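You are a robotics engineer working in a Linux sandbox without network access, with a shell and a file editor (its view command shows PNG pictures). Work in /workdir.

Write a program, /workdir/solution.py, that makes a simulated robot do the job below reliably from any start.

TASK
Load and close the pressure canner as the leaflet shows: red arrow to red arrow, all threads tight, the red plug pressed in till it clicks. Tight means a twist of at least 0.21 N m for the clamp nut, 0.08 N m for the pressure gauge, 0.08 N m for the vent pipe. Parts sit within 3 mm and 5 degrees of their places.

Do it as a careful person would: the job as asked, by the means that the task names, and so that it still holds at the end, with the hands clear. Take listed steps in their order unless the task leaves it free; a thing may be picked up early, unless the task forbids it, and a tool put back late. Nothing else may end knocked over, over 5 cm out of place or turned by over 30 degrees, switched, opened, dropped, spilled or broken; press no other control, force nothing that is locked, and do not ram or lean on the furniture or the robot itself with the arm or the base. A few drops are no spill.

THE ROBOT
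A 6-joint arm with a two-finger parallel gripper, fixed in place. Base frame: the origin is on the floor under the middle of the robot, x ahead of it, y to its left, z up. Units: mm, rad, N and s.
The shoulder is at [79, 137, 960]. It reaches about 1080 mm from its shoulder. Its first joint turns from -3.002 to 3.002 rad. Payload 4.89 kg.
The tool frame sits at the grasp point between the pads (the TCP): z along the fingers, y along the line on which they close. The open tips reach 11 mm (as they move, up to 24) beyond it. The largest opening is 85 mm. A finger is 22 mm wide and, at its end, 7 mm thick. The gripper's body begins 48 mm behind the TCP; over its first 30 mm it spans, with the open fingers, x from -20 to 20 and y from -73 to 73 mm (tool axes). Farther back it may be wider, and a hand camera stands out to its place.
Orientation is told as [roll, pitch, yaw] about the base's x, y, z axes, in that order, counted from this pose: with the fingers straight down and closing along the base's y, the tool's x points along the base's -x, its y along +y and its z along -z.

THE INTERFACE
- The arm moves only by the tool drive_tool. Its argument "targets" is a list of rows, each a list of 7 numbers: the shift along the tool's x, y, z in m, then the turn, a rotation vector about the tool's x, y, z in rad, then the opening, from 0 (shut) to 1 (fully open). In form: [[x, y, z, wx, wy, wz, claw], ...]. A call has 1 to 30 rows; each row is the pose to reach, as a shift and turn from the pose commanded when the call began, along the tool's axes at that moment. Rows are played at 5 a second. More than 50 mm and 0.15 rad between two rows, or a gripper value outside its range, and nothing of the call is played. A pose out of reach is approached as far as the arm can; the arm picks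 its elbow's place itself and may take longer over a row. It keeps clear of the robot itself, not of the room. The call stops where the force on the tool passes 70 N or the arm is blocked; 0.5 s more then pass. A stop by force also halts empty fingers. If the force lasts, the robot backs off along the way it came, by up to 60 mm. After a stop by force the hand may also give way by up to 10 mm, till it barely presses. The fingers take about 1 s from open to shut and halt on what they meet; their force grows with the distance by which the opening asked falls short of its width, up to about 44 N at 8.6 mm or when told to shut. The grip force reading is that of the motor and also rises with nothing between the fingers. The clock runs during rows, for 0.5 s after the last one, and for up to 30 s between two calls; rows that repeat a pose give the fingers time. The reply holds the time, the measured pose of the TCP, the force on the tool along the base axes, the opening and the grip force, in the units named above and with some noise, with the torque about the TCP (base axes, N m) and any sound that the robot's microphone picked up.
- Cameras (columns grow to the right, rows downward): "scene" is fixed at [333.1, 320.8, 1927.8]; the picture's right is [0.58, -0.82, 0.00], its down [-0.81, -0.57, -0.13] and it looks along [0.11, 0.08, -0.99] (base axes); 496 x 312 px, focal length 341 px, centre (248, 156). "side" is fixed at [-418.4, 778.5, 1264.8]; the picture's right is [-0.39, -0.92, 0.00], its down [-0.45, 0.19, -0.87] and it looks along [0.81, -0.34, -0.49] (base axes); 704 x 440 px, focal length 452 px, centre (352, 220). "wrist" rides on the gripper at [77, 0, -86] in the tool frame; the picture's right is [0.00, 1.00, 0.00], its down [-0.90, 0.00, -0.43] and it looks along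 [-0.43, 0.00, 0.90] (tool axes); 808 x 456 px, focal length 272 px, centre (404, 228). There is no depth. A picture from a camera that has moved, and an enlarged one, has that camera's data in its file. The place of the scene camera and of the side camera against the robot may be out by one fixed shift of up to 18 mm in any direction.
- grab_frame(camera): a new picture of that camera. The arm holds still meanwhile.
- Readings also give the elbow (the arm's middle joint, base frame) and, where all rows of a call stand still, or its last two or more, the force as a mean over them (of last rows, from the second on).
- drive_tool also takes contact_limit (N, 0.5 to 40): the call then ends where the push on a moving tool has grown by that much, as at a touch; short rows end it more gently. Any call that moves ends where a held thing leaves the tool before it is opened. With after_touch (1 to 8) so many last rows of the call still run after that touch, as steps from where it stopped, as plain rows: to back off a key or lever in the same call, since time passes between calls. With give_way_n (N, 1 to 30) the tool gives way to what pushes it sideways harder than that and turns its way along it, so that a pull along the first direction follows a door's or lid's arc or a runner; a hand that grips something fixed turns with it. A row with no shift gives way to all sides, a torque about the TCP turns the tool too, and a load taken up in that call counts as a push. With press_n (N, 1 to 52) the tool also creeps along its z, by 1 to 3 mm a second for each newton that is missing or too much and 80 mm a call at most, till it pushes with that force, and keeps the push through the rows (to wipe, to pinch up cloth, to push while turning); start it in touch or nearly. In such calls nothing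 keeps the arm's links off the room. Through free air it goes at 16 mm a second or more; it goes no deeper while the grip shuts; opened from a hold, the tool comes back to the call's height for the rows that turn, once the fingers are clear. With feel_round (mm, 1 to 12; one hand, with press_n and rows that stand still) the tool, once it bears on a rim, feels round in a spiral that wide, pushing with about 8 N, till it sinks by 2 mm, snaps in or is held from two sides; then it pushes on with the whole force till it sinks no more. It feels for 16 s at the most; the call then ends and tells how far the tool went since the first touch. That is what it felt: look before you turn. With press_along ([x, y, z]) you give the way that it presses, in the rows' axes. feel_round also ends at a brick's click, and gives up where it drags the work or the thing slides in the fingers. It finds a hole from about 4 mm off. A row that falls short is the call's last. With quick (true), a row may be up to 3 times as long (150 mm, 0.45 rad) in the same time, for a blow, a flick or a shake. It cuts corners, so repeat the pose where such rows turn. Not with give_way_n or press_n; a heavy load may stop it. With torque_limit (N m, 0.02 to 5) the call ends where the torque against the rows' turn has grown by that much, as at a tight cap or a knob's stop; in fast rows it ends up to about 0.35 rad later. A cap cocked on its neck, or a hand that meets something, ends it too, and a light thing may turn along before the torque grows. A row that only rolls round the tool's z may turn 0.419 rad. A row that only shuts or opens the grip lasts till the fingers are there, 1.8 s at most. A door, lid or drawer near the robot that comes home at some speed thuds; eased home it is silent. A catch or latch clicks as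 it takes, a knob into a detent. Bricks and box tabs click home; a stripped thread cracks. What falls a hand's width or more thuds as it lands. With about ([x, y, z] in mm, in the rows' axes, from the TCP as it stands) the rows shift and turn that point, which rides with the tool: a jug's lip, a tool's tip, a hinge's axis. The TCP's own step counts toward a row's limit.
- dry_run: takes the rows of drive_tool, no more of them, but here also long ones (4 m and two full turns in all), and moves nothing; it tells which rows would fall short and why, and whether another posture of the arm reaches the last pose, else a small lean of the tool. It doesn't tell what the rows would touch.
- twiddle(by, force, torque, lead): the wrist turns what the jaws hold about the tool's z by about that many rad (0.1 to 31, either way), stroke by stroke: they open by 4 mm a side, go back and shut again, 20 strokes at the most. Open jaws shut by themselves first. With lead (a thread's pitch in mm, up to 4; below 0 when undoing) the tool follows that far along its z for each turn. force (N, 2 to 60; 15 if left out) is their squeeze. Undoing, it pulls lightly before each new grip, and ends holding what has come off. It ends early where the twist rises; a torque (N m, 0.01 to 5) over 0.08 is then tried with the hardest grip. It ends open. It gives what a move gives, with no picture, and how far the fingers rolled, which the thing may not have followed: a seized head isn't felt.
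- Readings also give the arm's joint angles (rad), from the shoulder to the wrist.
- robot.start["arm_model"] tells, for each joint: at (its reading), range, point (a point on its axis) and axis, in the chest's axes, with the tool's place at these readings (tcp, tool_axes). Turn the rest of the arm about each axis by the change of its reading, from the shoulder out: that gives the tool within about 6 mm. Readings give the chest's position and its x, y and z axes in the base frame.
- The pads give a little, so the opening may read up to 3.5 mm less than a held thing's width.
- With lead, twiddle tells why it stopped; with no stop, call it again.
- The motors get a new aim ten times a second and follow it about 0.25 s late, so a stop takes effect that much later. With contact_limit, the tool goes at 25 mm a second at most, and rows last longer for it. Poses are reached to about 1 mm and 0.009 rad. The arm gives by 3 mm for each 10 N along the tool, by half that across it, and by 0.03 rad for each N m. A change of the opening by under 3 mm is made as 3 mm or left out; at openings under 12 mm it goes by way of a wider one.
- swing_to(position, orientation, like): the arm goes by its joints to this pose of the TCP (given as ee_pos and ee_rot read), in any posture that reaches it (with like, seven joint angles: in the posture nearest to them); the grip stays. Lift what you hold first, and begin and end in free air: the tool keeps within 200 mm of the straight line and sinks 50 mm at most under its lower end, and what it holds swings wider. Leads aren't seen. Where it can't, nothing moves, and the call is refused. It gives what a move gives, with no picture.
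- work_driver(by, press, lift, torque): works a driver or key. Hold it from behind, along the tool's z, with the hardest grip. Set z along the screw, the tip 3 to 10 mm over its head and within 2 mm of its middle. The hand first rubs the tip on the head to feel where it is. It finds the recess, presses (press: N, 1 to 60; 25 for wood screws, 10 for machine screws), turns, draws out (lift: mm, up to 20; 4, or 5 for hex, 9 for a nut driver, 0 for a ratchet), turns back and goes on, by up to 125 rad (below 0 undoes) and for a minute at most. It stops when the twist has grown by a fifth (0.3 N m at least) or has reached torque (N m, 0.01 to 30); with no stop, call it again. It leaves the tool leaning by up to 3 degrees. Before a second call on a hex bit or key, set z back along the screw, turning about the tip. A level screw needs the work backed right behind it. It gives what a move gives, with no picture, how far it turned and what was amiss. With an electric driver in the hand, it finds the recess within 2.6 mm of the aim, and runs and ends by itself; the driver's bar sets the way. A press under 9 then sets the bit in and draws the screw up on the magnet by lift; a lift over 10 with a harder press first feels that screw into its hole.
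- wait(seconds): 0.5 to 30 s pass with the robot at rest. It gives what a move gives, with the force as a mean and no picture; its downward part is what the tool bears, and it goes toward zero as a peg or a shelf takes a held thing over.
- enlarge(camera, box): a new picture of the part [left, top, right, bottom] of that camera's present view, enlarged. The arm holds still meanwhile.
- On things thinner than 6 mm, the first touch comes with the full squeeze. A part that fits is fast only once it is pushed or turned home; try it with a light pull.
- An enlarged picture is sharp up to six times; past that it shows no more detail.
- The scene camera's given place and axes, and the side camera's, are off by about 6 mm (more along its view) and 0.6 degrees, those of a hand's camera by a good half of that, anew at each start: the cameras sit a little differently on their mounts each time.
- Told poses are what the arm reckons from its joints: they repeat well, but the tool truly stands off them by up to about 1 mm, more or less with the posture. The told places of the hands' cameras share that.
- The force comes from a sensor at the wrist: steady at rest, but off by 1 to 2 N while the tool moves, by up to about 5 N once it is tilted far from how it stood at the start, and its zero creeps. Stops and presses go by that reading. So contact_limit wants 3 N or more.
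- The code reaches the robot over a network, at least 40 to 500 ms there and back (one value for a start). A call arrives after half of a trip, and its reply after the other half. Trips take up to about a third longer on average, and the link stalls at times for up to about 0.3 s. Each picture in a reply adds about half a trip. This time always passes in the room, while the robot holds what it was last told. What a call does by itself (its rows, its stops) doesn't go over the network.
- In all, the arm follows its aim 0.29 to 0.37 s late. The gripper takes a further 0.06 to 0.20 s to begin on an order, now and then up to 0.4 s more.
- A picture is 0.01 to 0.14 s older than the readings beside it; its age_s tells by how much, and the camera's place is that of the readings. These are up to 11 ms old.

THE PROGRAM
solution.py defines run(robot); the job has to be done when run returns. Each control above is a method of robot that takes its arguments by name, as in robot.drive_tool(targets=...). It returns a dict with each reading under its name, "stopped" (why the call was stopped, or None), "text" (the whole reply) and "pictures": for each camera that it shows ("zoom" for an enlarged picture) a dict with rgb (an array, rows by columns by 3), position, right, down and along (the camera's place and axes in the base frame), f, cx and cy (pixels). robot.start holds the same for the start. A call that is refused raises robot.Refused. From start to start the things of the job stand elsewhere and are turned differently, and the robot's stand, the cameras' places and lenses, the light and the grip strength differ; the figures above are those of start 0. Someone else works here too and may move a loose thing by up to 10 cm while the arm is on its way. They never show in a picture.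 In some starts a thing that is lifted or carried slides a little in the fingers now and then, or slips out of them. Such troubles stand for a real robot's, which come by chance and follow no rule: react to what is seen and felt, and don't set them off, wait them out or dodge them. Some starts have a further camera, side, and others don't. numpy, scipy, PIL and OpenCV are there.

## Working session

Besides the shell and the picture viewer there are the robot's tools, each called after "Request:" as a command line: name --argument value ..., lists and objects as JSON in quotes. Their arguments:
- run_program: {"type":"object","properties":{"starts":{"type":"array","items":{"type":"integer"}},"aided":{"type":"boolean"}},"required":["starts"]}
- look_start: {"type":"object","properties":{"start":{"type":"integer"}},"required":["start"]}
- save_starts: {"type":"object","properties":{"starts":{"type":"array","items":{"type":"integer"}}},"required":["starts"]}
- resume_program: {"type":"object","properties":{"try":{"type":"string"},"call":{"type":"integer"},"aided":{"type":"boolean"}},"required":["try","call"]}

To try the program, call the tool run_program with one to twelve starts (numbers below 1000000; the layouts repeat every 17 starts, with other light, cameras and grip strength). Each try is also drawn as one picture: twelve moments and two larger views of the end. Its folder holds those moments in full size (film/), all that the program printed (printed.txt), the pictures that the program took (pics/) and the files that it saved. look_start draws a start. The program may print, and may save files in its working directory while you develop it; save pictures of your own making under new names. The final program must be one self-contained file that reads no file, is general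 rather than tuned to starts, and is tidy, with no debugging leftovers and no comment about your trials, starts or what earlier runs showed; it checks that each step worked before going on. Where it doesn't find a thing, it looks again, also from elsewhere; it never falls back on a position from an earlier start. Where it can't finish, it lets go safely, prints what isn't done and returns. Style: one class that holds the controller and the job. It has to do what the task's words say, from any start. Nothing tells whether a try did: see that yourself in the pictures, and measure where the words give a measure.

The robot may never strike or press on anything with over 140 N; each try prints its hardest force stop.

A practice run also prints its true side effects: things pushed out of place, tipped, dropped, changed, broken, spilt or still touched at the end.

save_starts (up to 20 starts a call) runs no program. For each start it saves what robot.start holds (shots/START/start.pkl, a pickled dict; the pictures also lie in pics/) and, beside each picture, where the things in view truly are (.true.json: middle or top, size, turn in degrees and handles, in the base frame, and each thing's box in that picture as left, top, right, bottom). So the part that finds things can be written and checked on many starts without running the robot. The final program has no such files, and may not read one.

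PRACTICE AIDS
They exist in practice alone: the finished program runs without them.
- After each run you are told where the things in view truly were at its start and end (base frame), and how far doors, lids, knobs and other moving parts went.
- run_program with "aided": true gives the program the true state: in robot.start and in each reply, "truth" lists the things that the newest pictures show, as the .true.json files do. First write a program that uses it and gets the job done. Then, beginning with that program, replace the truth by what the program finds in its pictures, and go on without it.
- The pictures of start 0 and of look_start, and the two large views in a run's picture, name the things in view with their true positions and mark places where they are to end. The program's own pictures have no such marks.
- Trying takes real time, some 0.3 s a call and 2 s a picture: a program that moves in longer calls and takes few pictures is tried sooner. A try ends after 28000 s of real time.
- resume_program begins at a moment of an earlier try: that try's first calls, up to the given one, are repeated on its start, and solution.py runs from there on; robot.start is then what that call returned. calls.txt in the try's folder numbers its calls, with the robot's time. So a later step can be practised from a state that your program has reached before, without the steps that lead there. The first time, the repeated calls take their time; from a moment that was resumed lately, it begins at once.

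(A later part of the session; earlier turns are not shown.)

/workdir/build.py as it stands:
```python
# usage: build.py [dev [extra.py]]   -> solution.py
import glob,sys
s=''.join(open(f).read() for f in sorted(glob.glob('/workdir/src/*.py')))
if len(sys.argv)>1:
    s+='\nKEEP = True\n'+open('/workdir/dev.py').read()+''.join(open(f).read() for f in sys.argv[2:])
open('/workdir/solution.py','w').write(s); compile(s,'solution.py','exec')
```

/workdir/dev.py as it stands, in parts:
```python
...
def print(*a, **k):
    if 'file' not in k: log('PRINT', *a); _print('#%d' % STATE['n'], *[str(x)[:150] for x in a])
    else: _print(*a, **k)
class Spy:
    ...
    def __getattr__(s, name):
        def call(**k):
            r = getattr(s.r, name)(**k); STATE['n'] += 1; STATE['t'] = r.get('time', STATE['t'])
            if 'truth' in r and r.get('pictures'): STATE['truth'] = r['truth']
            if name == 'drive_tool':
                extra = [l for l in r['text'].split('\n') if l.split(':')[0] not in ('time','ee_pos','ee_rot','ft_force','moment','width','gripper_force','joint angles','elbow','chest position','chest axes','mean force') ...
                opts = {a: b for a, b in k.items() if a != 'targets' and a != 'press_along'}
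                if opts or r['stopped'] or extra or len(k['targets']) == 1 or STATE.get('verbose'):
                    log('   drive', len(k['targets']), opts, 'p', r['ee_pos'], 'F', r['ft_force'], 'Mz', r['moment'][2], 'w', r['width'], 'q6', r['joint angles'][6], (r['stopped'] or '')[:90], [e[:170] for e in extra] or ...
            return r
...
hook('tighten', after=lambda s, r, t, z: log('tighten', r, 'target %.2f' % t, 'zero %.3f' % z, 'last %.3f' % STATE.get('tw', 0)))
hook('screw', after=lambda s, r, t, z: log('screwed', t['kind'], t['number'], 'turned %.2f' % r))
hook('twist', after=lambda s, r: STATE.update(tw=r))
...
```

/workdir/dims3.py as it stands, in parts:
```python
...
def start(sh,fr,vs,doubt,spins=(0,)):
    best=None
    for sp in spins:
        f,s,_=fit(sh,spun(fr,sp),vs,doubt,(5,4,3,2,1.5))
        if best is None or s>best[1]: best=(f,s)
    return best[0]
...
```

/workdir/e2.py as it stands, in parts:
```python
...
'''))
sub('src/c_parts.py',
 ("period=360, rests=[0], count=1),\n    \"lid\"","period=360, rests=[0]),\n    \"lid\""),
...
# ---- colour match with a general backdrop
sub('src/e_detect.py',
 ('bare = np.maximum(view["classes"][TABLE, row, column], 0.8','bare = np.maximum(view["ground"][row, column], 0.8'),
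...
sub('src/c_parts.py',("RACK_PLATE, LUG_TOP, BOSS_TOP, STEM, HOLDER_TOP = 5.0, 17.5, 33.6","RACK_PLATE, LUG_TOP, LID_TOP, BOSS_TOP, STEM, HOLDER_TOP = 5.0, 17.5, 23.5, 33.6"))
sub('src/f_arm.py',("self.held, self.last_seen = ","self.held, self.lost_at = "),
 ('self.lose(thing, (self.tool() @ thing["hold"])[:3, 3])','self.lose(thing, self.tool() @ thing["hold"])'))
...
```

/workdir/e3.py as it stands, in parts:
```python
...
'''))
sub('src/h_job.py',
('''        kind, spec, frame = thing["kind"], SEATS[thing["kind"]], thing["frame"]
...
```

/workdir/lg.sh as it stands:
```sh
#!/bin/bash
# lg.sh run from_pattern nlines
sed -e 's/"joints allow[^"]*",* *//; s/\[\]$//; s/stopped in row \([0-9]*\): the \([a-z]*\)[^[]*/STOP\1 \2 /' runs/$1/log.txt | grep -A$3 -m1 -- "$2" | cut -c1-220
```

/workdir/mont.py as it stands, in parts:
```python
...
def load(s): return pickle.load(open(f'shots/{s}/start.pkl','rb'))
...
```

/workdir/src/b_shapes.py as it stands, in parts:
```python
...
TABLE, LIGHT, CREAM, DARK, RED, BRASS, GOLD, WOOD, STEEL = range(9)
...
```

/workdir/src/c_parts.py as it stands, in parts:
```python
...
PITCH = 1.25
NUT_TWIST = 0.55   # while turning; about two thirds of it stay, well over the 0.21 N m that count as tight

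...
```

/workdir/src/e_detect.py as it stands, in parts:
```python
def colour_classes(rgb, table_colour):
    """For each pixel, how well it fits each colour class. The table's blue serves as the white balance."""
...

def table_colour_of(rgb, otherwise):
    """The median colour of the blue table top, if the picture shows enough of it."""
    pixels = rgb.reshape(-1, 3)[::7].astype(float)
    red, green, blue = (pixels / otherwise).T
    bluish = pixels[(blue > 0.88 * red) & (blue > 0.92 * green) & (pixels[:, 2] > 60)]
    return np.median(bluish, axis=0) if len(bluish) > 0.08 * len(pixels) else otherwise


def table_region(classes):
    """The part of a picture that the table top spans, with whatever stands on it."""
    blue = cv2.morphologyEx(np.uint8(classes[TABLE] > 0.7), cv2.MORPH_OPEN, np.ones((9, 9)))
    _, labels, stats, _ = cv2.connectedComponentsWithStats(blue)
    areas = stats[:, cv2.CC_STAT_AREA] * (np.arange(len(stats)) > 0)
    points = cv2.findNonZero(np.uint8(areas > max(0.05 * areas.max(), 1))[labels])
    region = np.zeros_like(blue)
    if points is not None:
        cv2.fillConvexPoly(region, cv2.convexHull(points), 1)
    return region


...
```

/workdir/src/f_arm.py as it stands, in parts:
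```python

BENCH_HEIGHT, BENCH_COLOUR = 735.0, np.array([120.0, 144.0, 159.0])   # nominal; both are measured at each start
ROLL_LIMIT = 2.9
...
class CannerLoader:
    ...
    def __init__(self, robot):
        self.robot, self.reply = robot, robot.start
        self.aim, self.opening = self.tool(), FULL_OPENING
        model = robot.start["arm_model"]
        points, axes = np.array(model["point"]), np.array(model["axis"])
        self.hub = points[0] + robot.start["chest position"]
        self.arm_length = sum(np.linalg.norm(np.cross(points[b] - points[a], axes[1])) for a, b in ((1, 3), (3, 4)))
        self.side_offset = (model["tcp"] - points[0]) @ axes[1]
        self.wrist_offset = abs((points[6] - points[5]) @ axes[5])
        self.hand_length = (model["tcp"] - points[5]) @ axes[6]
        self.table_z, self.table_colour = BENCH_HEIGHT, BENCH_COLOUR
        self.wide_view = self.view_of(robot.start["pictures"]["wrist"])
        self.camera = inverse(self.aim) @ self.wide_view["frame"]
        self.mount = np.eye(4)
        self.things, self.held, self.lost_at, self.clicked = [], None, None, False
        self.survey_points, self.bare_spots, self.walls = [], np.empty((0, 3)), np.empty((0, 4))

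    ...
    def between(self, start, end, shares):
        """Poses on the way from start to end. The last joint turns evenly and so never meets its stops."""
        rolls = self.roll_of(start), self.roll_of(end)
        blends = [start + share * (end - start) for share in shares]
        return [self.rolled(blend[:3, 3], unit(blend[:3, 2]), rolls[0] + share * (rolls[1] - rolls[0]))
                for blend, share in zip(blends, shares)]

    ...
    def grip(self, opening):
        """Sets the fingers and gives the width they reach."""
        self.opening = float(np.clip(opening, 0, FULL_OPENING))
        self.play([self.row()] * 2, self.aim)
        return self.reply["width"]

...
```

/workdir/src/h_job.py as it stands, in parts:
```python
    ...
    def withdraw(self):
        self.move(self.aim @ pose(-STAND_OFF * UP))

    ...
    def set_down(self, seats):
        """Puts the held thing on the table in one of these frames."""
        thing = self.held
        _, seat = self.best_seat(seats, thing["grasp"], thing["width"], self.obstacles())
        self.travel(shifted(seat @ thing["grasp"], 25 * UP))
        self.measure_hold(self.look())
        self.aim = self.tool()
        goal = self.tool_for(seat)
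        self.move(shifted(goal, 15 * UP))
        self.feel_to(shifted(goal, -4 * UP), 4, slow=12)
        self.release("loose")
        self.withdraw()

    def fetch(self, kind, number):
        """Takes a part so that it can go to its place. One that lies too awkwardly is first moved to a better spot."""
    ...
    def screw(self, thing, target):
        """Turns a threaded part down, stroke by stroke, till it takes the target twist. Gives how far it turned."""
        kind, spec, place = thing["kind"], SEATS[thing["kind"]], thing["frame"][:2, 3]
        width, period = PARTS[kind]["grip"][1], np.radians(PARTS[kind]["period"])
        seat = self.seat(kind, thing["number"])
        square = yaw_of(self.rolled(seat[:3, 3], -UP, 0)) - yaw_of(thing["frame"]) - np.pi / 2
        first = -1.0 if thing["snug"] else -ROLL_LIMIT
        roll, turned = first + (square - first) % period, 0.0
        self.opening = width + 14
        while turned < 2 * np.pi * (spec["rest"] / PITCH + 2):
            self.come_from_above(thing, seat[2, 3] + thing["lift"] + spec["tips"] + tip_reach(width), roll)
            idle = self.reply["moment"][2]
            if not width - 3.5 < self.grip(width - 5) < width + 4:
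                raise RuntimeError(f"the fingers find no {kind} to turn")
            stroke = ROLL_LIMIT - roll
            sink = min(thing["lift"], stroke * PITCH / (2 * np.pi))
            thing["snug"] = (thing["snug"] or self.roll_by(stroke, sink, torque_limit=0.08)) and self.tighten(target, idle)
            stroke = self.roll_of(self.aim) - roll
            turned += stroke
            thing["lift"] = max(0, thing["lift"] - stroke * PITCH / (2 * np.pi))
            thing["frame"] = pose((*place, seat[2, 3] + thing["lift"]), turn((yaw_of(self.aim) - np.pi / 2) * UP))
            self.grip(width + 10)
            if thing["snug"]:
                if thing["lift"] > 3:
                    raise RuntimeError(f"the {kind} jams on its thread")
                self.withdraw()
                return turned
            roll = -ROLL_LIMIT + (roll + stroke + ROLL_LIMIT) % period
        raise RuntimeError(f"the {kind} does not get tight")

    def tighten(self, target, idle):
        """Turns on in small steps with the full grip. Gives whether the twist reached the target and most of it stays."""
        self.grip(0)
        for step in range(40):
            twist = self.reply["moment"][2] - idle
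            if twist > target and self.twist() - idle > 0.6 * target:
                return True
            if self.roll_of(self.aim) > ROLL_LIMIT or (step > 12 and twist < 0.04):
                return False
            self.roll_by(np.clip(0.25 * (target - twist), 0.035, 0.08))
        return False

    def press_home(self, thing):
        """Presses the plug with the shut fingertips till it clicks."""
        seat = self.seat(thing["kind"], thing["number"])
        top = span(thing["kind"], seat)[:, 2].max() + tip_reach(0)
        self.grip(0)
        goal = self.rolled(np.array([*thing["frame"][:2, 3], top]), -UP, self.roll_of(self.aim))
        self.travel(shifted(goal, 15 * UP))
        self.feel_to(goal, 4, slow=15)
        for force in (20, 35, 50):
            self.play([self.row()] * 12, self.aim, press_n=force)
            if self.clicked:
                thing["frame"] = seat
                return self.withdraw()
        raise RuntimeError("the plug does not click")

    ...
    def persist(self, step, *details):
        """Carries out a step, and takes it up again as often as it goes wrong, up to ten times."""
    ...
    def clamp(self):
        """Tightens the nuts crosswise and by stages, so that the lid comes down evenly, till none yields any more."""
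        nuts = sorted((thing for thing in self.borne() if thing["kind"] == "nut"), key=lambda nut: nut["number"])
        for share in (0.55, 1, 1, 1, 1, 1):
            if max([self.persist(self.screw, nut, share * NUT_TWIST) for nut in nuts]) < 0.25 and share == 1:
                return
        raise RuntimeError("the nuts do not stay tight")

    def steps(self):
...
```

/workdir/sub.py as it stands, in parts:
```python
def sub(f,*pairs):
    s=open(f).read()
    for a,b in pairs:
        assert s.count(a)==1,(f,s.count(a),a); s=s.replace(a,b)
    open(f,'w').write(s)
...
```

View /workdir/v/wrist.png

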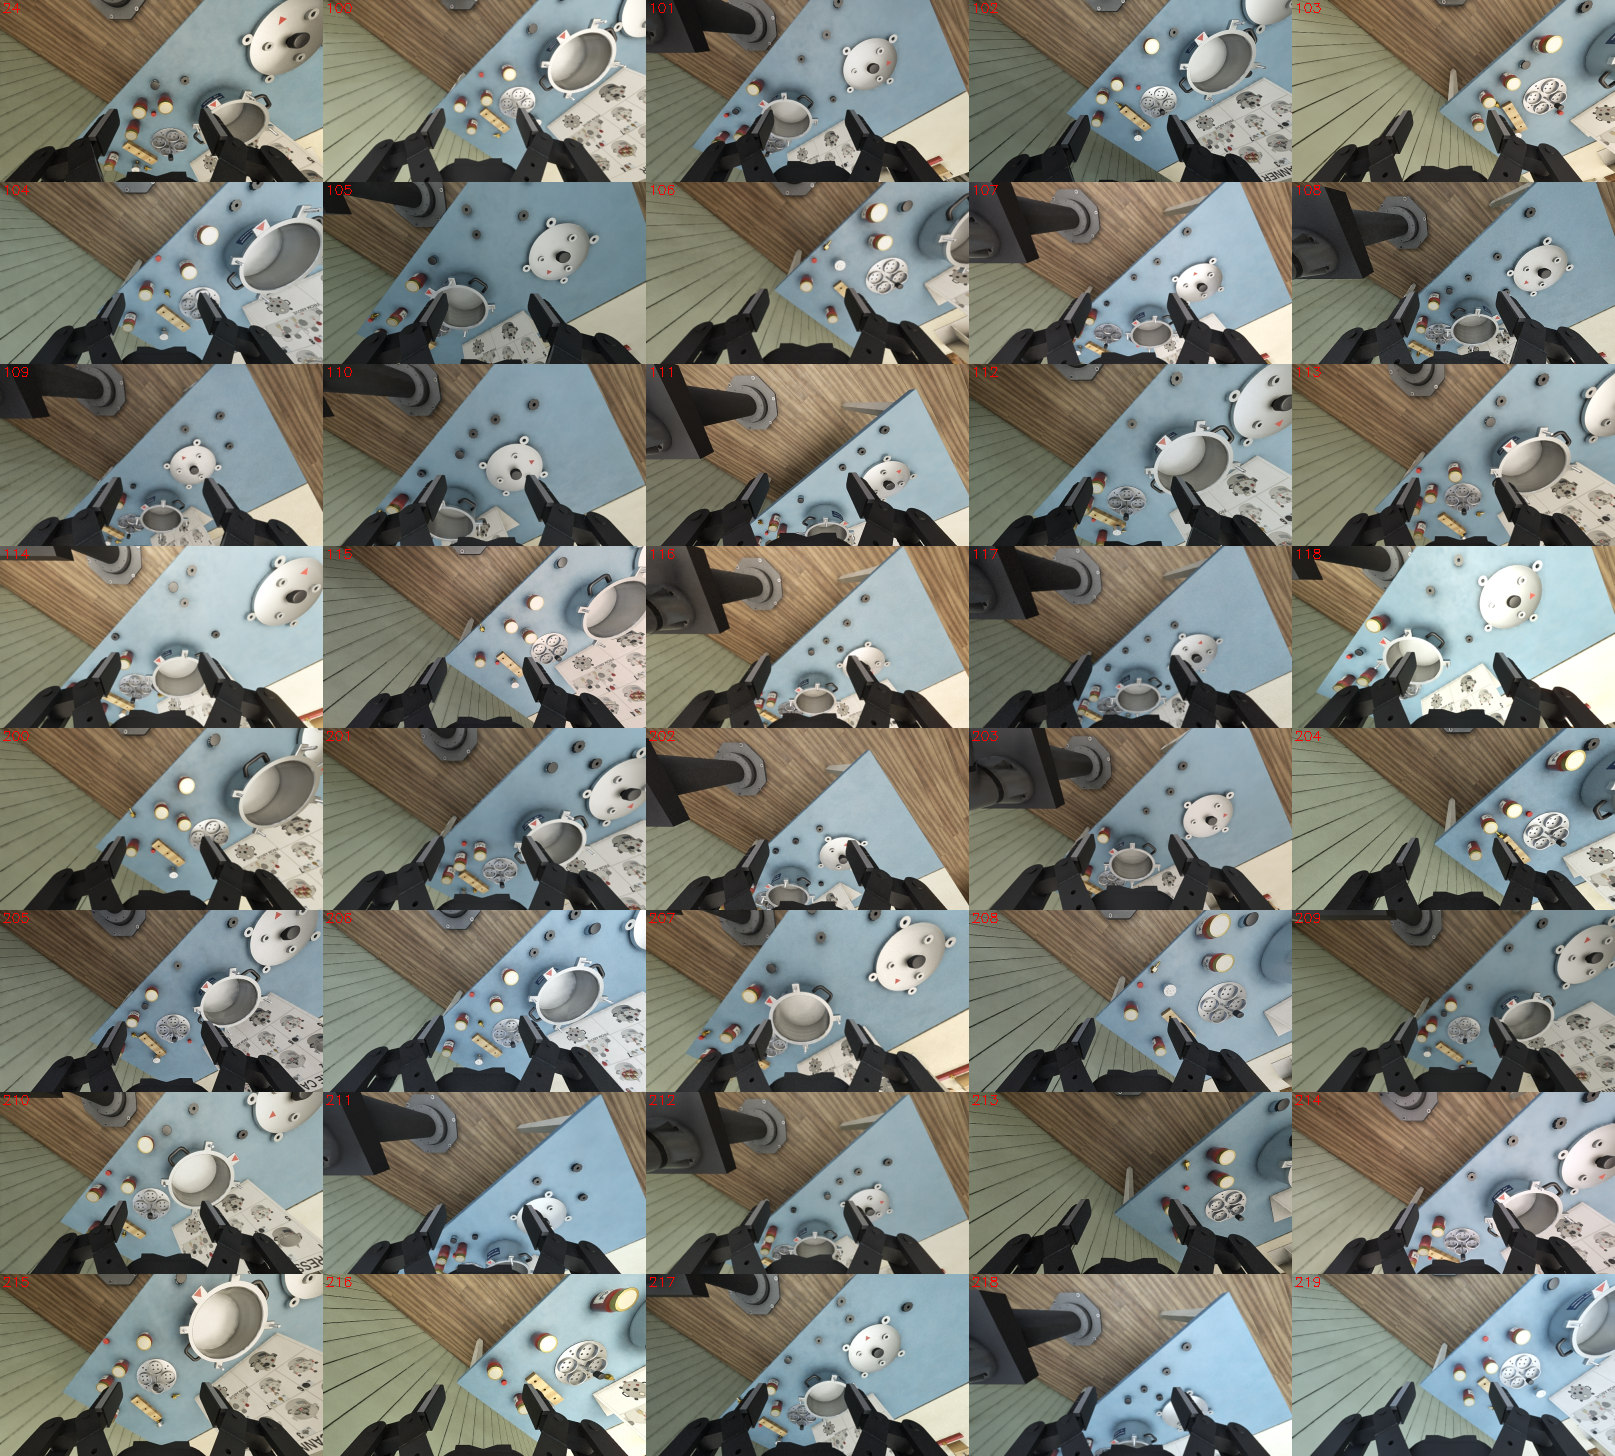

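View /workdir/v/scene.png

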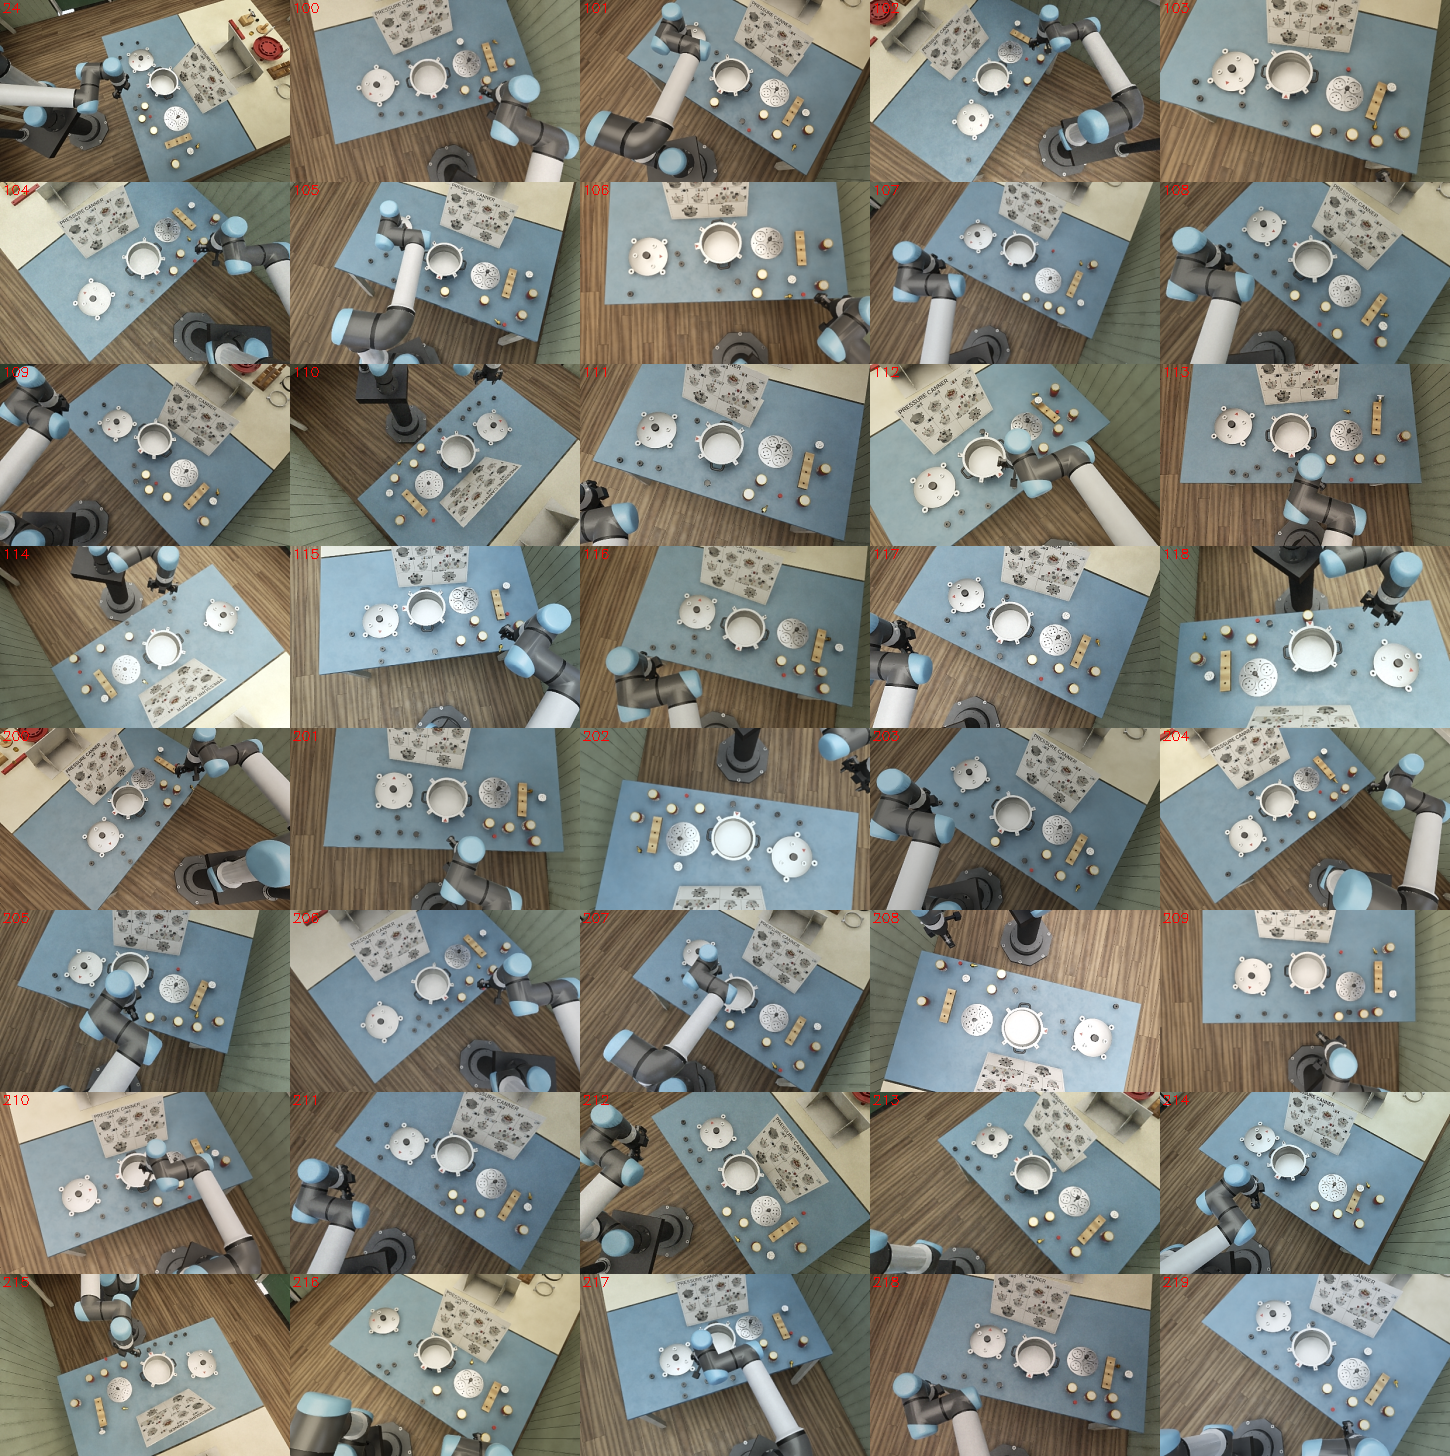

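```bash
cd /workdir && cat > e4.py <<'E'
from sub import *
between('src/e_detect.py','def table_colour_of','def table_region','''def table_colour_of(rgb, known=None):
    """The median colour of the table top, if the picture shows enough of it. At first sight it is the bluest area."""
    pixels = cv2.blur(rgb, (3, 3)).reshape(-1, 3)[::7] + 1.0
    lit = pixels[pixels[:, 2] > 60]
    if known is None:
        known = np.median(lit[np.argsort(lit[:, 0] / lit[:, 2])[:len(pixels) // 8]], axis=0)
    red, green, blue = (lit / known).T
    bluish = lit[(blue > 0.88 * red) & (blue > 0.92 * green)]
    return np.median(bluish, axis=0) if len(bluish) > 0.08 * len(pixels) else known


''')
sub('src/f_arm.py',("BENCH_HEIGHT, BENCH_COLOUR = 735.0, np.array([120.0, 144.0, 159.0])   # nominal; both are measured at each start","BENCH_HEIGHT = 735.0   # nominal; it is measured at each start"),
 ("self.table_z, self.table_colour = BENCH_HEIGHT, BENCH_COLOUR","self.table_z, self.table_colour = BENCH_HEIGHT, None"))
sub('src/h_job.py',('''        for share in (0.55, 1, 1, 1, 1, 1):
            if max([self.persist(self.screw, nut, share * NUT_TWIST) for nut in nuts]) < 0.25 and share == 1:
                return
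        raise RuntimeError("the nuts do not stay tight")
''','''        for target in NUT_TWISTS:
            for nut in nuts:
                self.persist(self.screw, nut, target)
'''),("so that the lid comes down evenly, till none yields any more.","since each one bears on the others through the lid."),
 (" till it takes the target twist. Gives how far it turned."," till it takes the target twist."),
 ('''                self.withdraw()
                return turned
''','''                return self.withdraw()
'''),
 ('''        """Turns on in small steps with the full grip. Gives whether the twist reached the target and most of it stays."""
        self.grip(0)
        for step in range(40):
            twist = self.reply["moment"][2] - idle
            if twist > target and self.twist() - idle > 0.6 * target:
                return True
''','''        """Turns on in small steps with the full grip. Gives whether the twist reached the target and most of it stays.

        A little less will do where the fingers begin to ride over the corners, for then they can give no more."""
        narrowest = self.grip(0)
        for step in range(40):
            twist, narrowest = self.reply["moment"][2] - idle, min(narrowest, self.reply["width"])
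            riding = self.reply["width"] > narrowest + 0.6
            if twist > target * (0.75 if riding else 1) and self.twist() - idle > 0.58 * target:
                return True
'''))
sub('src/c_parts.py',("NUT_TWIST = 0.55   # while turning; about two thirds of it stay, well over the 0.21 N m that count as tight",
 "NUT_TWISTS = (0.3, 0.48, 0.48)   # N m, round by round; about two thirds stay, well over the 0.21 that count as tight"))
sub('dev.py',("'turned %.2f' % r","'lift %.2f' % t['lift']"))
E
python e4.py; cat > t10.py <<'E'
from load import *
ns=[24]+list(range(100,119))+list(range(200,220))
for cam,sz in (('wrist',(200,113)),('scene',(180,113))):
    ims=[]
    for n in ns:
        rgb=pickle.load(open(f'shots/{n}/start.pkl','rb'))['pictures'][cam]['rgb']
        tc=table_colour_of(rgb); c=colour_classes(rgb,tc); reg=table_region(c)
        im=np.dstack([c[TABLE]*255.,reg*80,np.maximum(c[RED],c[BRASS])*255.]).astype(np.uint8)
        im=cv2.resize(im,sz,interpolation=cv2.INTER_AREA); cv2.putText(im,str(n),(2,12),0,0.45,(255,255,255),1); ims.append(im)
        if cam=='wrist': print(n,tc,end='; ')
    cv2.imwrite(f'v/{cam}.png',np.vstack([np.hstack(ims[k:k+8]) for k in range(0,40,8)]))
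E
python t10.py; python m.py v/m.png 1 1.0 v/wrist.png v/scene.png
```

```text
24 [143. 163. 163.]; 100 [140. 163. 170.]; 101 [137. 158. 168.]; 102 [126. 152. 165.]; 103 [152. 169. 173.]; 104 [136. 161. 173.]; 105 [109. 135. 144.]; 106 [142. 160. 167.]; 107 [165. 189. 203.]; 108 [134. 159. 170.]; 109 [137. 159. 168.]; 110 [132. 155. 165.]; 111 [167. 188. 195.]; 112 [135. 159. 170.]; 113 [141. 161. 169.]; 114 [187. 206. 209.]; 115 [159. 174. 182.]; 116 [176. 193. 197.]; 117 [145. 169. 181.]; 118 [189. 220. 226.]; 200 [137. 158. 165.]; 201 [127. 151. 162.]; 202 [165. 185. 193.]; 203 [141. 159. 167.]; 204 [130. 157. 172.]; 205 [124. 147. 160.]; 206 [140. 171. 192.]; 207 [144. 167. 175.]; 208 [143. 163. 175.]; 209 [114. 135. 141.]; 210 [153. 172. 174.]; 211 [150. 183. 202.]; 212 [144. 166. 173.]; 213 [112. 133. 140.]; 214 [172. 188. 201.]; 215 [140. 160. 161.]; 216 [174. 200. 205.]; 217 [144. 176. 188.]; 218 [165. 204. 228.]; 219 [150. 187. 212.]; 
```

View /workdir/v/m.png

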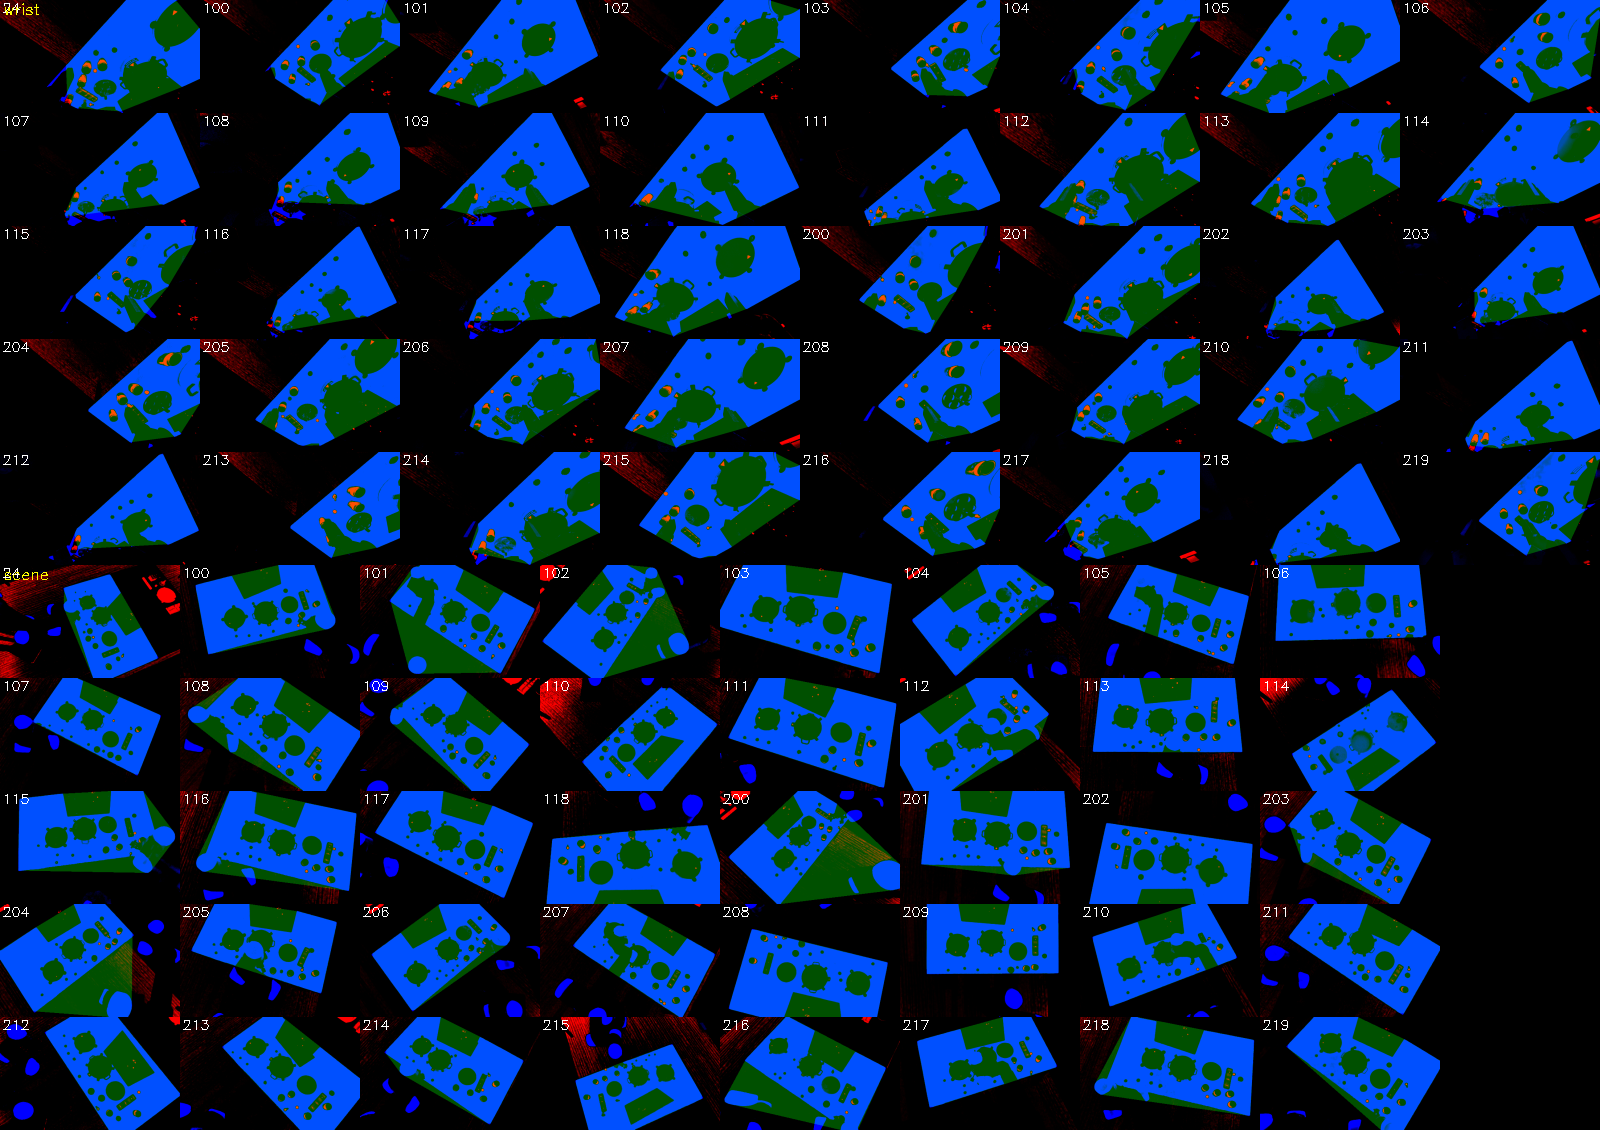

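```bash
cd /workdir && python build.py dev
```

```text
(no output)
```

Request:
run_program --starts '[24,27,114,118,213,219]' --aided true

```text
start 24: the program ran to its end; ended at 1696 s after 795 calls; force stops 0; side effects: none; picture: runs/015_start24/film.png
truly, at the start (base frame, mm): canner pot middle [622.0, 565.0, 800.0], turned -48.0 degrees; jar rack middle [821.0, 380.0, 779.0], turned 121.0 degrees; small relish jar middle [578.0, 356.0, 770.0], turned 42.0 degrees; small relish jar middle [598.0, 266.0, 770.0], turned 33.0 degrees; small relish jar middle [705.0, 226.0, 770.0], turned 123.0 degrees; small relish jar middle [913.0, 94.0, 770.0], turned -135.0 degrees; canner lid middle [378.0, 714.0, 761.0], turned -46.0 degrees; regulator weight middle [516.0, 320.0, 748.0], turned -176.0 degrees; clamp nut middle [275.0, 860.0, 743.0], turned -114.0 degrees; clamp nut middle [154.0, 791.0, 743.0], turned -176.0 degrees; clamp nut middle [206.0, 663.0, 743.0], turned -120.0 degrees; clamp nut middle [502.0, 424.0, 743.0], turned -118.0 degrees; pressure gauge middle [978.0, 207.0, 756.0], turned 75.0 degrees; vent pipe middle [1020.0, 263.0, 745.0], turned 81.0 degrees; safety plug middle [643.0, 310.0, 746.0], turned 138.0 degrees
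truly, at the end (base frame, mm): canner pot middle [621.0, 564.0, 800.0], turned -48.0 degrees; jar rack middle [630.0, 571.0, 785.0], turned 131.0 degrees; small relish jar middle [579.0, 575.0, 781.0], turned 31.0 degrees; small relish jar middle [634.0, 623.0, 781.0], turned 118.0 degrees; small relish jar middle [627.0, 519.0, 781.0], turned -173.0 degrees; small relish jar middle [683.0, 568.0, 781.0], turned -132.0 degrees; canner lid middle [630.0, 572.0, 859.0], turned -49.0 degrees; regulator weight middle [644.0, 509.0, 897.0], turned -157.0 degrees; clamp nut middle [623.0, 453.0, 858.0], turned 179.0 degrees; clamp nut middle [637.0, 691.0, 858.0], turned 121.0 degrees; clamp nut middle [511.0, 579.0, 858.0], turned -166.0 degrees; clamp nut middle [749.0, 565.0, 858.0], turned -136.0 degrees; pressure gauge middle [678.0, 614.0, 879.0], turned 109.0 degrees; vent pipe middle [643.0, 509.0, 880.0], turned -162.0 degrees; safety plug middle [570.0, 592.0, 868.0], turned 157.0 degrees; leaflet middle [877.0, 696.0, 868.0], turned -37.0 degrees
#64 Trying again: the jar has been moved.
#794 The canner is loaded and closed.

start 27: the program ran to its end; ended at 1599 s after 789 calls; force stops 0; side effects: none; picture: runs/015_start27/film.png
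truly, at the start (base frame, mm): canner pot middle [554.0, 568.0, 800.0], turned -41.0 degrees; jar rack middle [803.0, 386.0, 779.0], turned -47.0 degrees; small relish jar middle [664.0, 285.0, 770.0], turned 156.0 degrees; small relish jar middle [784.0, 214.0, 770.0], turned 136.0 degrees; small relish jar middle [890.0, 137.0, 770.0], turned -151.0 degrees; small relish jar middle [1044.0, 250.0, 770.0], turned 118.0 degrees; canner lid middle [398.0, 813.0, 761.0], turned 126.0 degrees; regulator weight middle [733.0, 626.0, 748.0], turned -30.0 degrees; clamp nut middle [291.0, 653.0, 743.0], turned 128.0 degrees; clamp nut middle [454.0, 411.0, 743.0], turned -41.0 degrees; clamp nut middle [227.0, 709.0, 743.0], turned 72.0 degrees; clamp nut middle [338.0, 528.0, 743.0], turned 101.0 degrees; pressure gauge middle [955.0, 338.0, 768.0], turned -38.0 degrees; vent pipe middle [1019.0, 357.0, 745.0], turned 95.0 degrees; safety plug middle [914.0, 221.0, 746.0], turned -3.0 degrees
truly, at the end (base frame, mm): canner pot middle [553.0, 567.0, 800.0], turned -41.0 degrees; jar rack middle [561.0, 576.0, 785.0], turned -41.0 degrees; small relish jar middle [558.0, 628.0, 781.0], turned -133.0 degrees; small relish jar middle [510.0, 573.0, 781.0], turned 146.0 degrees; small relish jar middle [565.0, 524.0, 781.0], turned -65.0 degrees; small relish jar middle [613.0, 579.0, 781.0], turned 114.0 degrees; canner lid middle [561.0, 575.0, 859.0], turned -41.0 degrees; regulator weight middle [582.0, 515.0, 897.0], turned -154.0 degrees; clamp nut middle [679.0, 583.0, 858.0], turned 80.0 degrees; clamp nut middle [553.0, 694.0, 858.0], turned -60.0 degrees; clamp nut middle [442.0, 568.0, 858.0], turned 21.0 degrees; clamp nut middle [568.0, 457.0, 858.0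], turned 40.0 degrees; pressure gauge middle [603.0, 624.0, 879.0], turned -17.0 degrees; vent pipe middle [581.0, 515.0, 880.0], turned -154.0 degrees; safety plug middle [498.0, 588.0, 868.0], turned 85.0 degrees; leaflet middle [791.0, 802.0, 868.0], turned -40.0 degrees
#788 The canner is loaded and closed.

start 114: the program ran to its end; ended at 3611 s after 1993 calls; force stops 0; side effects: none; picture: runs/015_start114/film.png
truly, at the start (base frame, mm): canner pot middle [540.0, 465.0, 800.0], turned -47.0 degrees; jar rack middle [712.0, 271.0, 779.0], turned -45.0 degrees; small relish jar middle [511.0, 254.0, 770.0], turned -46.0 degrees; small relish jar middle [870.0, 67.0, 770.0], turned 7.0 degrees; small relish jar middle [616.0, 96.0, 770.0], turned -158.0 degrees; small relish jar middle [709.0, -48.0, 770.0], turned 119.0 degrees; canner lid middle [257.0, 820.0, 761.0], turned -98.0 degrees; regulator weight middle [233.0, 437.0, 748.0], turned 10.0 degrees; clamp nut middle [187.0, 492.0, 743.0], turned -156.0 degrees; clamp nut middle [283.0, 480.0, 743.0], turned 113.0 degrees; clamp nut middle [416.0, 216.0, 743.0], turned 174.0 degrees; clamp nut middle [402.0, 614.0, 743.0], turned 12.0 degrees; pressure gauge middle [901.0, 184.0, 756.0], turned 133.0 degrees; vent pipe middle [765.0, 402.0, 745.0], turned 66.0 degrees; safety plug middle [781.0, -7.0, 746.0], turned -71.0 degrees
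truly, at the end (base frame, mm): canner pot middle [539.0, 465.0, 800.0], turned -47.0 degrees; jar rack middle [549.0, 473.0, 785.0], turned -48.0 degrees; small relish jar middle [602.0, 471.0, 781.0], turned -57.0 degrees; small relish jar middle [547.0, 422.0, 781.0], turned -78.0 degrees; small relish jar middle [552.0, 525.0, 781.0], turned -79.0 degrees; small relish jar middle [497.0, 476.0, 781.0], turned 138.0 degrees; canner lid middle [548.0, 473.0, 859.0], turned -47.0 degrees; regulator weight middle [233.0, 437.0, 748.0], turned 10.0 degrees; clamp nut middle [429.0, 478.0, 858.0], turned 157.0 degrees; clamp nut middle [553.0, 592.0, 858.0], turned 80.0 degrees; clamp nut middle [667.0, 468.0, 858.0], turned 135.0 degrees; clamp nut middle [543.0, 354.0, 858.0], turned 23.0 degrees; pressure gauge middle [901.0, 184.0, 756.0], turned 133.0 degrees; vent pipe middle [765.0, 402.0, 745.0], turned 66.0 degrees; safety plug middle [781.0, -7.0, 746.0], turned -71.0 degrees; leaflet middle [777.0, 594.0, 868.0], turned -47.0 degrees
#761 Trying again: the pipe is not to be found.
#895 Trying again: the pipe is not to be found.
#1001 Trying again: the pipe is not to be found.
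#1132 Trying again: the pipe is not to be found.
#1268 Trying again: the pipe is not to be found.
#1407 Trying again: the pipe is not to be found.
#1583 Trying again: the pipe is not to be found.
#1717 Trying again: the pipe is not to be found.
#1858 Trying again: the pipe is not to be found.
#1992 Trying again: the pipe is not to be found.
#1992 Stopped: a step went wrong ten times. Not done: pipe, gauge, plug, weight.

start 118: the program ran to its end; ended at 1736 s after 783 calls; force stops 0; side effects: none; picture: runs/015_start118/film.png
truly, at the start (base frame, mm): canner pot middle [419.0, 419.0, 800.0], turned -45.0 degrees; jar rack middle [672.0, 301.0, 779.0], turned 35.0 degrees; small relish jar middle [301.0, 299.0, 770.0], turned -33.0 degrees; small relish jar middle [563.0, 171.0, 770.0], turned 99.0 degrees; small relish jar middle [789.0, 37.0, 770.0], turned -171.0 degrees; small relish jar middle [609.0, 46.0, 770.0], turned -41.0 degrees; canner lid middle [222.0, 765.0, 761.0], turned -166.0 degrees; regulator weight middle [440.0, 164.0, 748.0], turned -138.0 degrees; clamp nut middle [192.0, 489.0, 743.0], turned 85.0 degrees; clamp nut middle [106.0, 583.0, 743.0], turned -97.0 degrees; clamp nut middle [376.0, 634.0, 743.0], turned -132.0 degrees; clamp nut middle [12.0, 614.0, 743.0], turned 8.0 degrees; pressure gauge middle [809.0, 137.0, 756.0], turned -150.0 degrees; vent pipe middle [692.0, -39.0, 745.0], turned -132.0 degrees; safety plug middle [466.0, 107.0, 746.0], turned -22.0 degrees
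truly, at the end (base frame, mm): canner pot middle [419.0, 418.0, 800.0], turned -45.0 degrees; jar rack middle [427.0, 427.0, 785.0], turned 45.0 degrees; small relish jar middle [479.0, 428.0, 781.0], turned -56.0 degrees; small relish jar middle [428.0, 480.0, 781.0], turned -179.0 degrees; small relish jar middle [427.0, 375.0, 781.0], turned -74.0 degrees; small relish jar middle [374.0, 428.0, 781.0], turned -19.0 degrees; canner lid middle [427.0, 427.0, 859.0], turned -45.0 degrees; regulator weight middle [444.0, 366.0, 897.0], turned -115.0 degrees; clamp nut middle [427.0, 308.0, 858.0], turned 20.0 degrees; clamp nut middle [546.0, 427.0, 858.0], turned 169.0 degrees; clamp nut middle [427.0, 546.0, 858.0], turned -172.0 degrees; clamp nut middle [308.0, 427.0, 858.0], turned -65.0 degrees; pressure gauge middle [472.0, 472.0, 879.0], turned -98.0 degrees; vent pipe middle [443.0, 365.0, 880.0], turned 8.0 degrees; safety plug middle [365.0, 444.0, 868.0], turned 15.0 degrees; leaflet middle [714.0, 607.0, 868.0], turned -50.0 degrees
#782 The canner is loaded and closed.

start 213: the program ran to its end; ended at 2140 s after 982 calls; force stops 0; side effects: none; picture: runs/015_start213/film.png
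truly, at the start (base frame, mm): canner pot middle [553.0, 611.0, 800.0], turned -128.0 degrees; jar rack middle [807.0, 468.0, 779.0], turned -60.0 degrees; small relish jar middle [565.0, 332.0, 770.0], turned -144.0 degrees; small relish jar middle [653.0, 364.0, 770.0], turned 140.0 degrees; small relish jar middle [781.0, 187.0, 770.0], turned 169.0 degrees; small relish jar middle [955.0, 268.0, 770.0], turned -164.0 degrees; canner lid middle [306.0, 861.0, 761.0], turned -122.0 degrees; regulator weight middle [418.0, 477.0, 748.0], turned 55.0 degrees; clamp nut middle [520.0, 812.0, 743.0], turned -140.0 degrees; clamp nut middle [160.0, 728.0, 743.0], turned -27.0 degrees; clamp nut middle [74.0, 792.0, 743.0], turned 75.0 degrees; clamp nut middle [234.0, 662.0, 743.0], turned -115.0 degrees; pressure gauge middle [1012.0, 387.0, 756.0], turned 0.0 degrees; vent pipe middle [608.0, 240.0, 745.0], turned 23.0 degrees; safety plug middle [704.0, 259.0, 746.0], turned -118.0 degrees
truly, at the end (base frame, mm): canner pot middle [554.0, 610.0, 800.0], turned -129.0 degrees; jar rack middle [564.0, 603.0, 785.0], turned -39.0 degrees; small relish jar middle [559.0, 654.0, 781.0], turned -84.0 degrees; small relish jar middle [511.0, 598.0, 781.0], turned 139.0 degrees; small relish jar middle [569.0, 552.0, 781.0], turned 92.0 degrees; small relish jar middle [615.0, 609.0, 781.0], turned -165.0 degrees; canner lid middle [563.0, 603.0, 859.0], turned -129.0 degrees; regulator weight middle [505.0, 580.0, 897.0], turned 53.0 degrees; clamp nut middle [445.0, 590.0, 858.0], turned -166.0 degrees; clamp nut middle [550.0, 721.0, 858.0], turned -85.0 degrees; clamp nut middle [681.0, 616.0, 858.0], turned 7.0 degrees; clamp nut middle [576.0, 485.0, 858.0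], turned -173.0 degrees; pressure gauge middle [614.0, 563.0, 879.0], turned -32.0 degrees; vent pipe middle [504.0, 580.0, 880.0], turned 56.0 degrees; safety plug middle [573.0, 666.0, 868.0], turned -89.0 degrees; leaflet middle [709.0, 874.0, 868.0], turned -55.0 degrees
#68 Trying again: the fingers missed the jar.
#674 Trying again: the pipe slipped out of the fingers.
#831 Trying again: the gauge slipped out of the fingers.
#981 The canner is loaded and closed.

start 219: the program ran to its end; ended at 2497 s after 1275 calls; force stops 0; side effects: none; picture: runs/015_start219/film.png
truly, at the start (base frame, mm): canner pot middle [525.0, 526.0, 800.0], turned -45.0 degrees; jar rack middle [747.0, 377.0, 779.0], turned -45.0 degrees; small relish jar middle [697.0, 223.0, 770.0], turned -140.0 degrees; small relish jar middle [580.0, 309.0, 770.0], turned -88.0 degrees; small relish jar middle [868.0, 149.0, 770.0], turned -143.0 degrees; small relish jar middle [730.0, 103.0, 770.0], turned 142.0 degrees; canner lid middle [345.0, 791.0, 761.0], turned -98.0 degrees; regulator weight middle [423.0, 387.0, 748.0], turned -43.0 degrees; clamp nut middle [266.0, 574.0, 743.0], turned 44.0 degrees; clamp nut middle [201.0, 680.0, 743.0], turned 127.0 degrees; clamp nut middle [325.0, 475.0, 743.0], turned -42.0 degrees; clamp nut middle [568.0, 707.0, 743.0], turned 90.0 degrees; pressure gauge middle [842.0, 482.0, 756.0], turned -139.0 degrees; vent pipe middle [963.0, 287.0, 745.0], turned -92.0 degrees; safety plug middle [595.0, 201.0, 746.0], turned 104.0 degrees
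truly, at the end (base frame, mm): canner pot middle [525.0, 525.0, 800.0], turned -46.0 degrees; jar rack middle [535.0, 533.0, 785.0], turned -46.0 degrees; small relish jar middle [484.0, 533.0, 781.0], turned -148.0 degrees; small relish jar middle [536.0, 584.0, 781.0], turned -20.0 degrees; small relish jar middle [586.0, 531.0, 781.0], turned -136.0 degrees; small relish jar middle [534.0, 481.0, 781.0], turned 59.0 degrees; canner lid middle [535.0, 532.0, 859.0], turned -45.0 degrees; regulator weight middle [423.0, 387.0, 748.0], turned -43.0 degrees; clamp nut middle [533.0, 414.0, 858.0], turned -4.0 degrees; clamp nut middle [415.0, 534.0, 858.0], turned 83.0 degrees; clamp nut middle [653.0, 532.0, 858.0], turned -75.0 degrees; clamp nut middle [535.0, 652.0, 858.0], turned -174.0 degrees; pressure gauge middle [580.0, 577.0, 879.0], turned -121.0 degrees; vent pipe middle [963.0, 287.0, 745.0], turned -92.0 degrees; safety plug middle [595.0, 201.0, 746.0], turned 104.0 degrees; fittings holder middle [852.0, 273.0, 745.0], turned -45.0 degrees
#728 Trying again: the pipe is not to be found.
#788 Trying again: the pipe is not to be found.
#849 Trying again: the pipe is not to be found.
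#909 Trying again: the pipe is not to be found.
#972 Trying again: the pipe is not to be found.
#1034 Trying again: the pipe is not to be found.
#1094 Trying again: the pipe is not to be found.
#1154 Trying again: the pipe is not to be found.
#1214 Trying again: the pipe is not to be found.
#1274 Trying again: the pipe is not to be found.
#1274 Stopped: a step went wrong ten times. Not done: pipe, plug, weight.
```

```bash
cd /workdir; for r in 114 219; do grep -v "drive\|height over" runs/015_start$r/log.txt | cut -c1-600 | sed -n '1,2p'; ./lg.sh 015_start$r "install pipe" 12; done; ./lg.sh 015_start24 "install jar 0" 10
```

```text
  64.1 #35 calib [2.27 3.32 2.6 ] [-1.61 -1.07 -9.15] tz 734.2 sup 0.99 d [-5.9 -1.5  1.4] tilt 0.0 dyaw -0.0 ERR [-0.2  0.8 -0.8] tilt 0/0 yaw -47/-47
  64.1 #35 register plug 0.85 [781  -7 734] t0; nut 0.80 [416 217 733] t0; rack 0.72 [712 271 733] t0; nut 0.62 [283 480 733] t0; nut 0.58 [401 615 733] t0; gauge 0.57 [902 184 734] t0; holder 0.51 [820 164 734] t0; jar 0.47 [870  67 734] t0; nut 0.44 [186 492 734] t0; lid 0.43 [256 820 733] t0; jar 0.41 [709 -48 734] t0; nut 0.30 [235 438 735] t0; pipe 0.28 [757 382 744] t90; jar 0.25 [617  96 733] t0 
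1329.6 #653 ==== install pipe 0
1340.1 #659 register  
1349.2 #665 register  
1357.7 #670 register  
1383.9 #686 register pipe 0.29 [756 382 744] t90 ERR [ 0.3  0.2 -1.6] tilt 90/90 yaw -168/66
1396.3 #692 register  
1405.4 #698 register  
1413.6 #703 register  
1442.0 #720 register pipe 0.28 [757 382 743] t90 ERR [ 0.4  0.  -1.6] tilt 90/90 yaw 171/66
1454.5 #726 register  
1463.7 #732 register  
1471.9 #737 register  
1501.8 #755 register pipe 0.28 [756 382 744] t90 ERR [ 0.5  0.1 -1.5] tilt 90/90 yaw 179/66
  62.5 #33 calib [ 1.5   0.65 -4.04] [-2.28 -1.45 -2.1 ] tz 734.3 sup 0.87 d [-0.1 -0.   1. ] tilt 0.0 dyaw 0.0 ERR [ 0.5 -0.1 -0.7] tilt 0/0 yaw -45/-45
  62.5 #33 register rack 0.80 [747 377 734] t0; plug 0.80 [596 201 734] t0; nut 0.75 [201 679 733] t0; gauge 0.65 [842 481 734] t0; lid 0.61 [345 791 733] t0; weight 0.54 [423 387 734] t0; nut 0.51 [568 707 734] t0; nut 0.45 [325 475 734] t0; jar 0.43 [868 149 735] t0; jar 0.43 [697 224 735] t0; holder 0.41 [852 272 734] t0; jar 0.33 [731 103 734] t0; jar 0.24 [581 309 734] t0 
1409.2 #670 ==== install pipe 0
1416.8 #675 register  
1442.1 #690 register  
1453.0 #695 register  
1478.2 #709 register  
1488.8 #714 register  
1512.1 #728 register  
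1512.1 #728 PRINT Trying again: the pipe is not to be found.
1515.5 #730 ==== install pipe 0
1527.0 #736 register  
1550.4 #750 register  
1561.5 #755 register  
1586.6 #769 register  
 142.9 #56 ==== install jar 0
 152.2 #61 register jar 0.71 [599 265 734] t0 ERR [ 0.9 -1.2 -0.7] tilt 0/0 yaw 0/33
 152.2 #61 plan lean 0 tilt 0 roll -0.0 w 49 open 71 at [ 0.   0.  75.3]
 158.5 #64 pregrasp sup 0.08 d [ 0.2 -0.7 -0. ] tilt 0.0 dyaw 0.0 col 0.00 ERR [-33.   66.1  -0.7] tilt 0/0 yaw 0/39
 158.5 #64 PRINT Trying again: the jar has been moved.
 162.0 #66 ==== install jar 0
 170.5 #71 register jar 0.61 [633 196 734] t0 ERR [ 0.1 -1.9 -1. ] tilt 0/0 yaw 0/39
 182.7 #76 register jar 0.72 [633 196 735] t0 ERR [-0.1 -1.7 -0.3] tilt 0/0 yaw 0/39
 182.7 #76 plan lean 0 tilt 0 roll 0.1 w 49 open 71 at [ 0.   0.  75.3]
 190.4 #79 pregrasp sup 0.78 d [ 0.  -0.1  0.1] tilt 0.0 dyaw -0.0 col 0.85 ERR [-0.1 -1.8 -0.2] tilt 0/0 yaw 0/39
 195.4 #81    drive 8 {'contact_limit': 6} p [632.3, 196.0, 809.7] F [0.5, -0.1, -0.1] Mz 0.0 w 71.3 q6 0.103  
```

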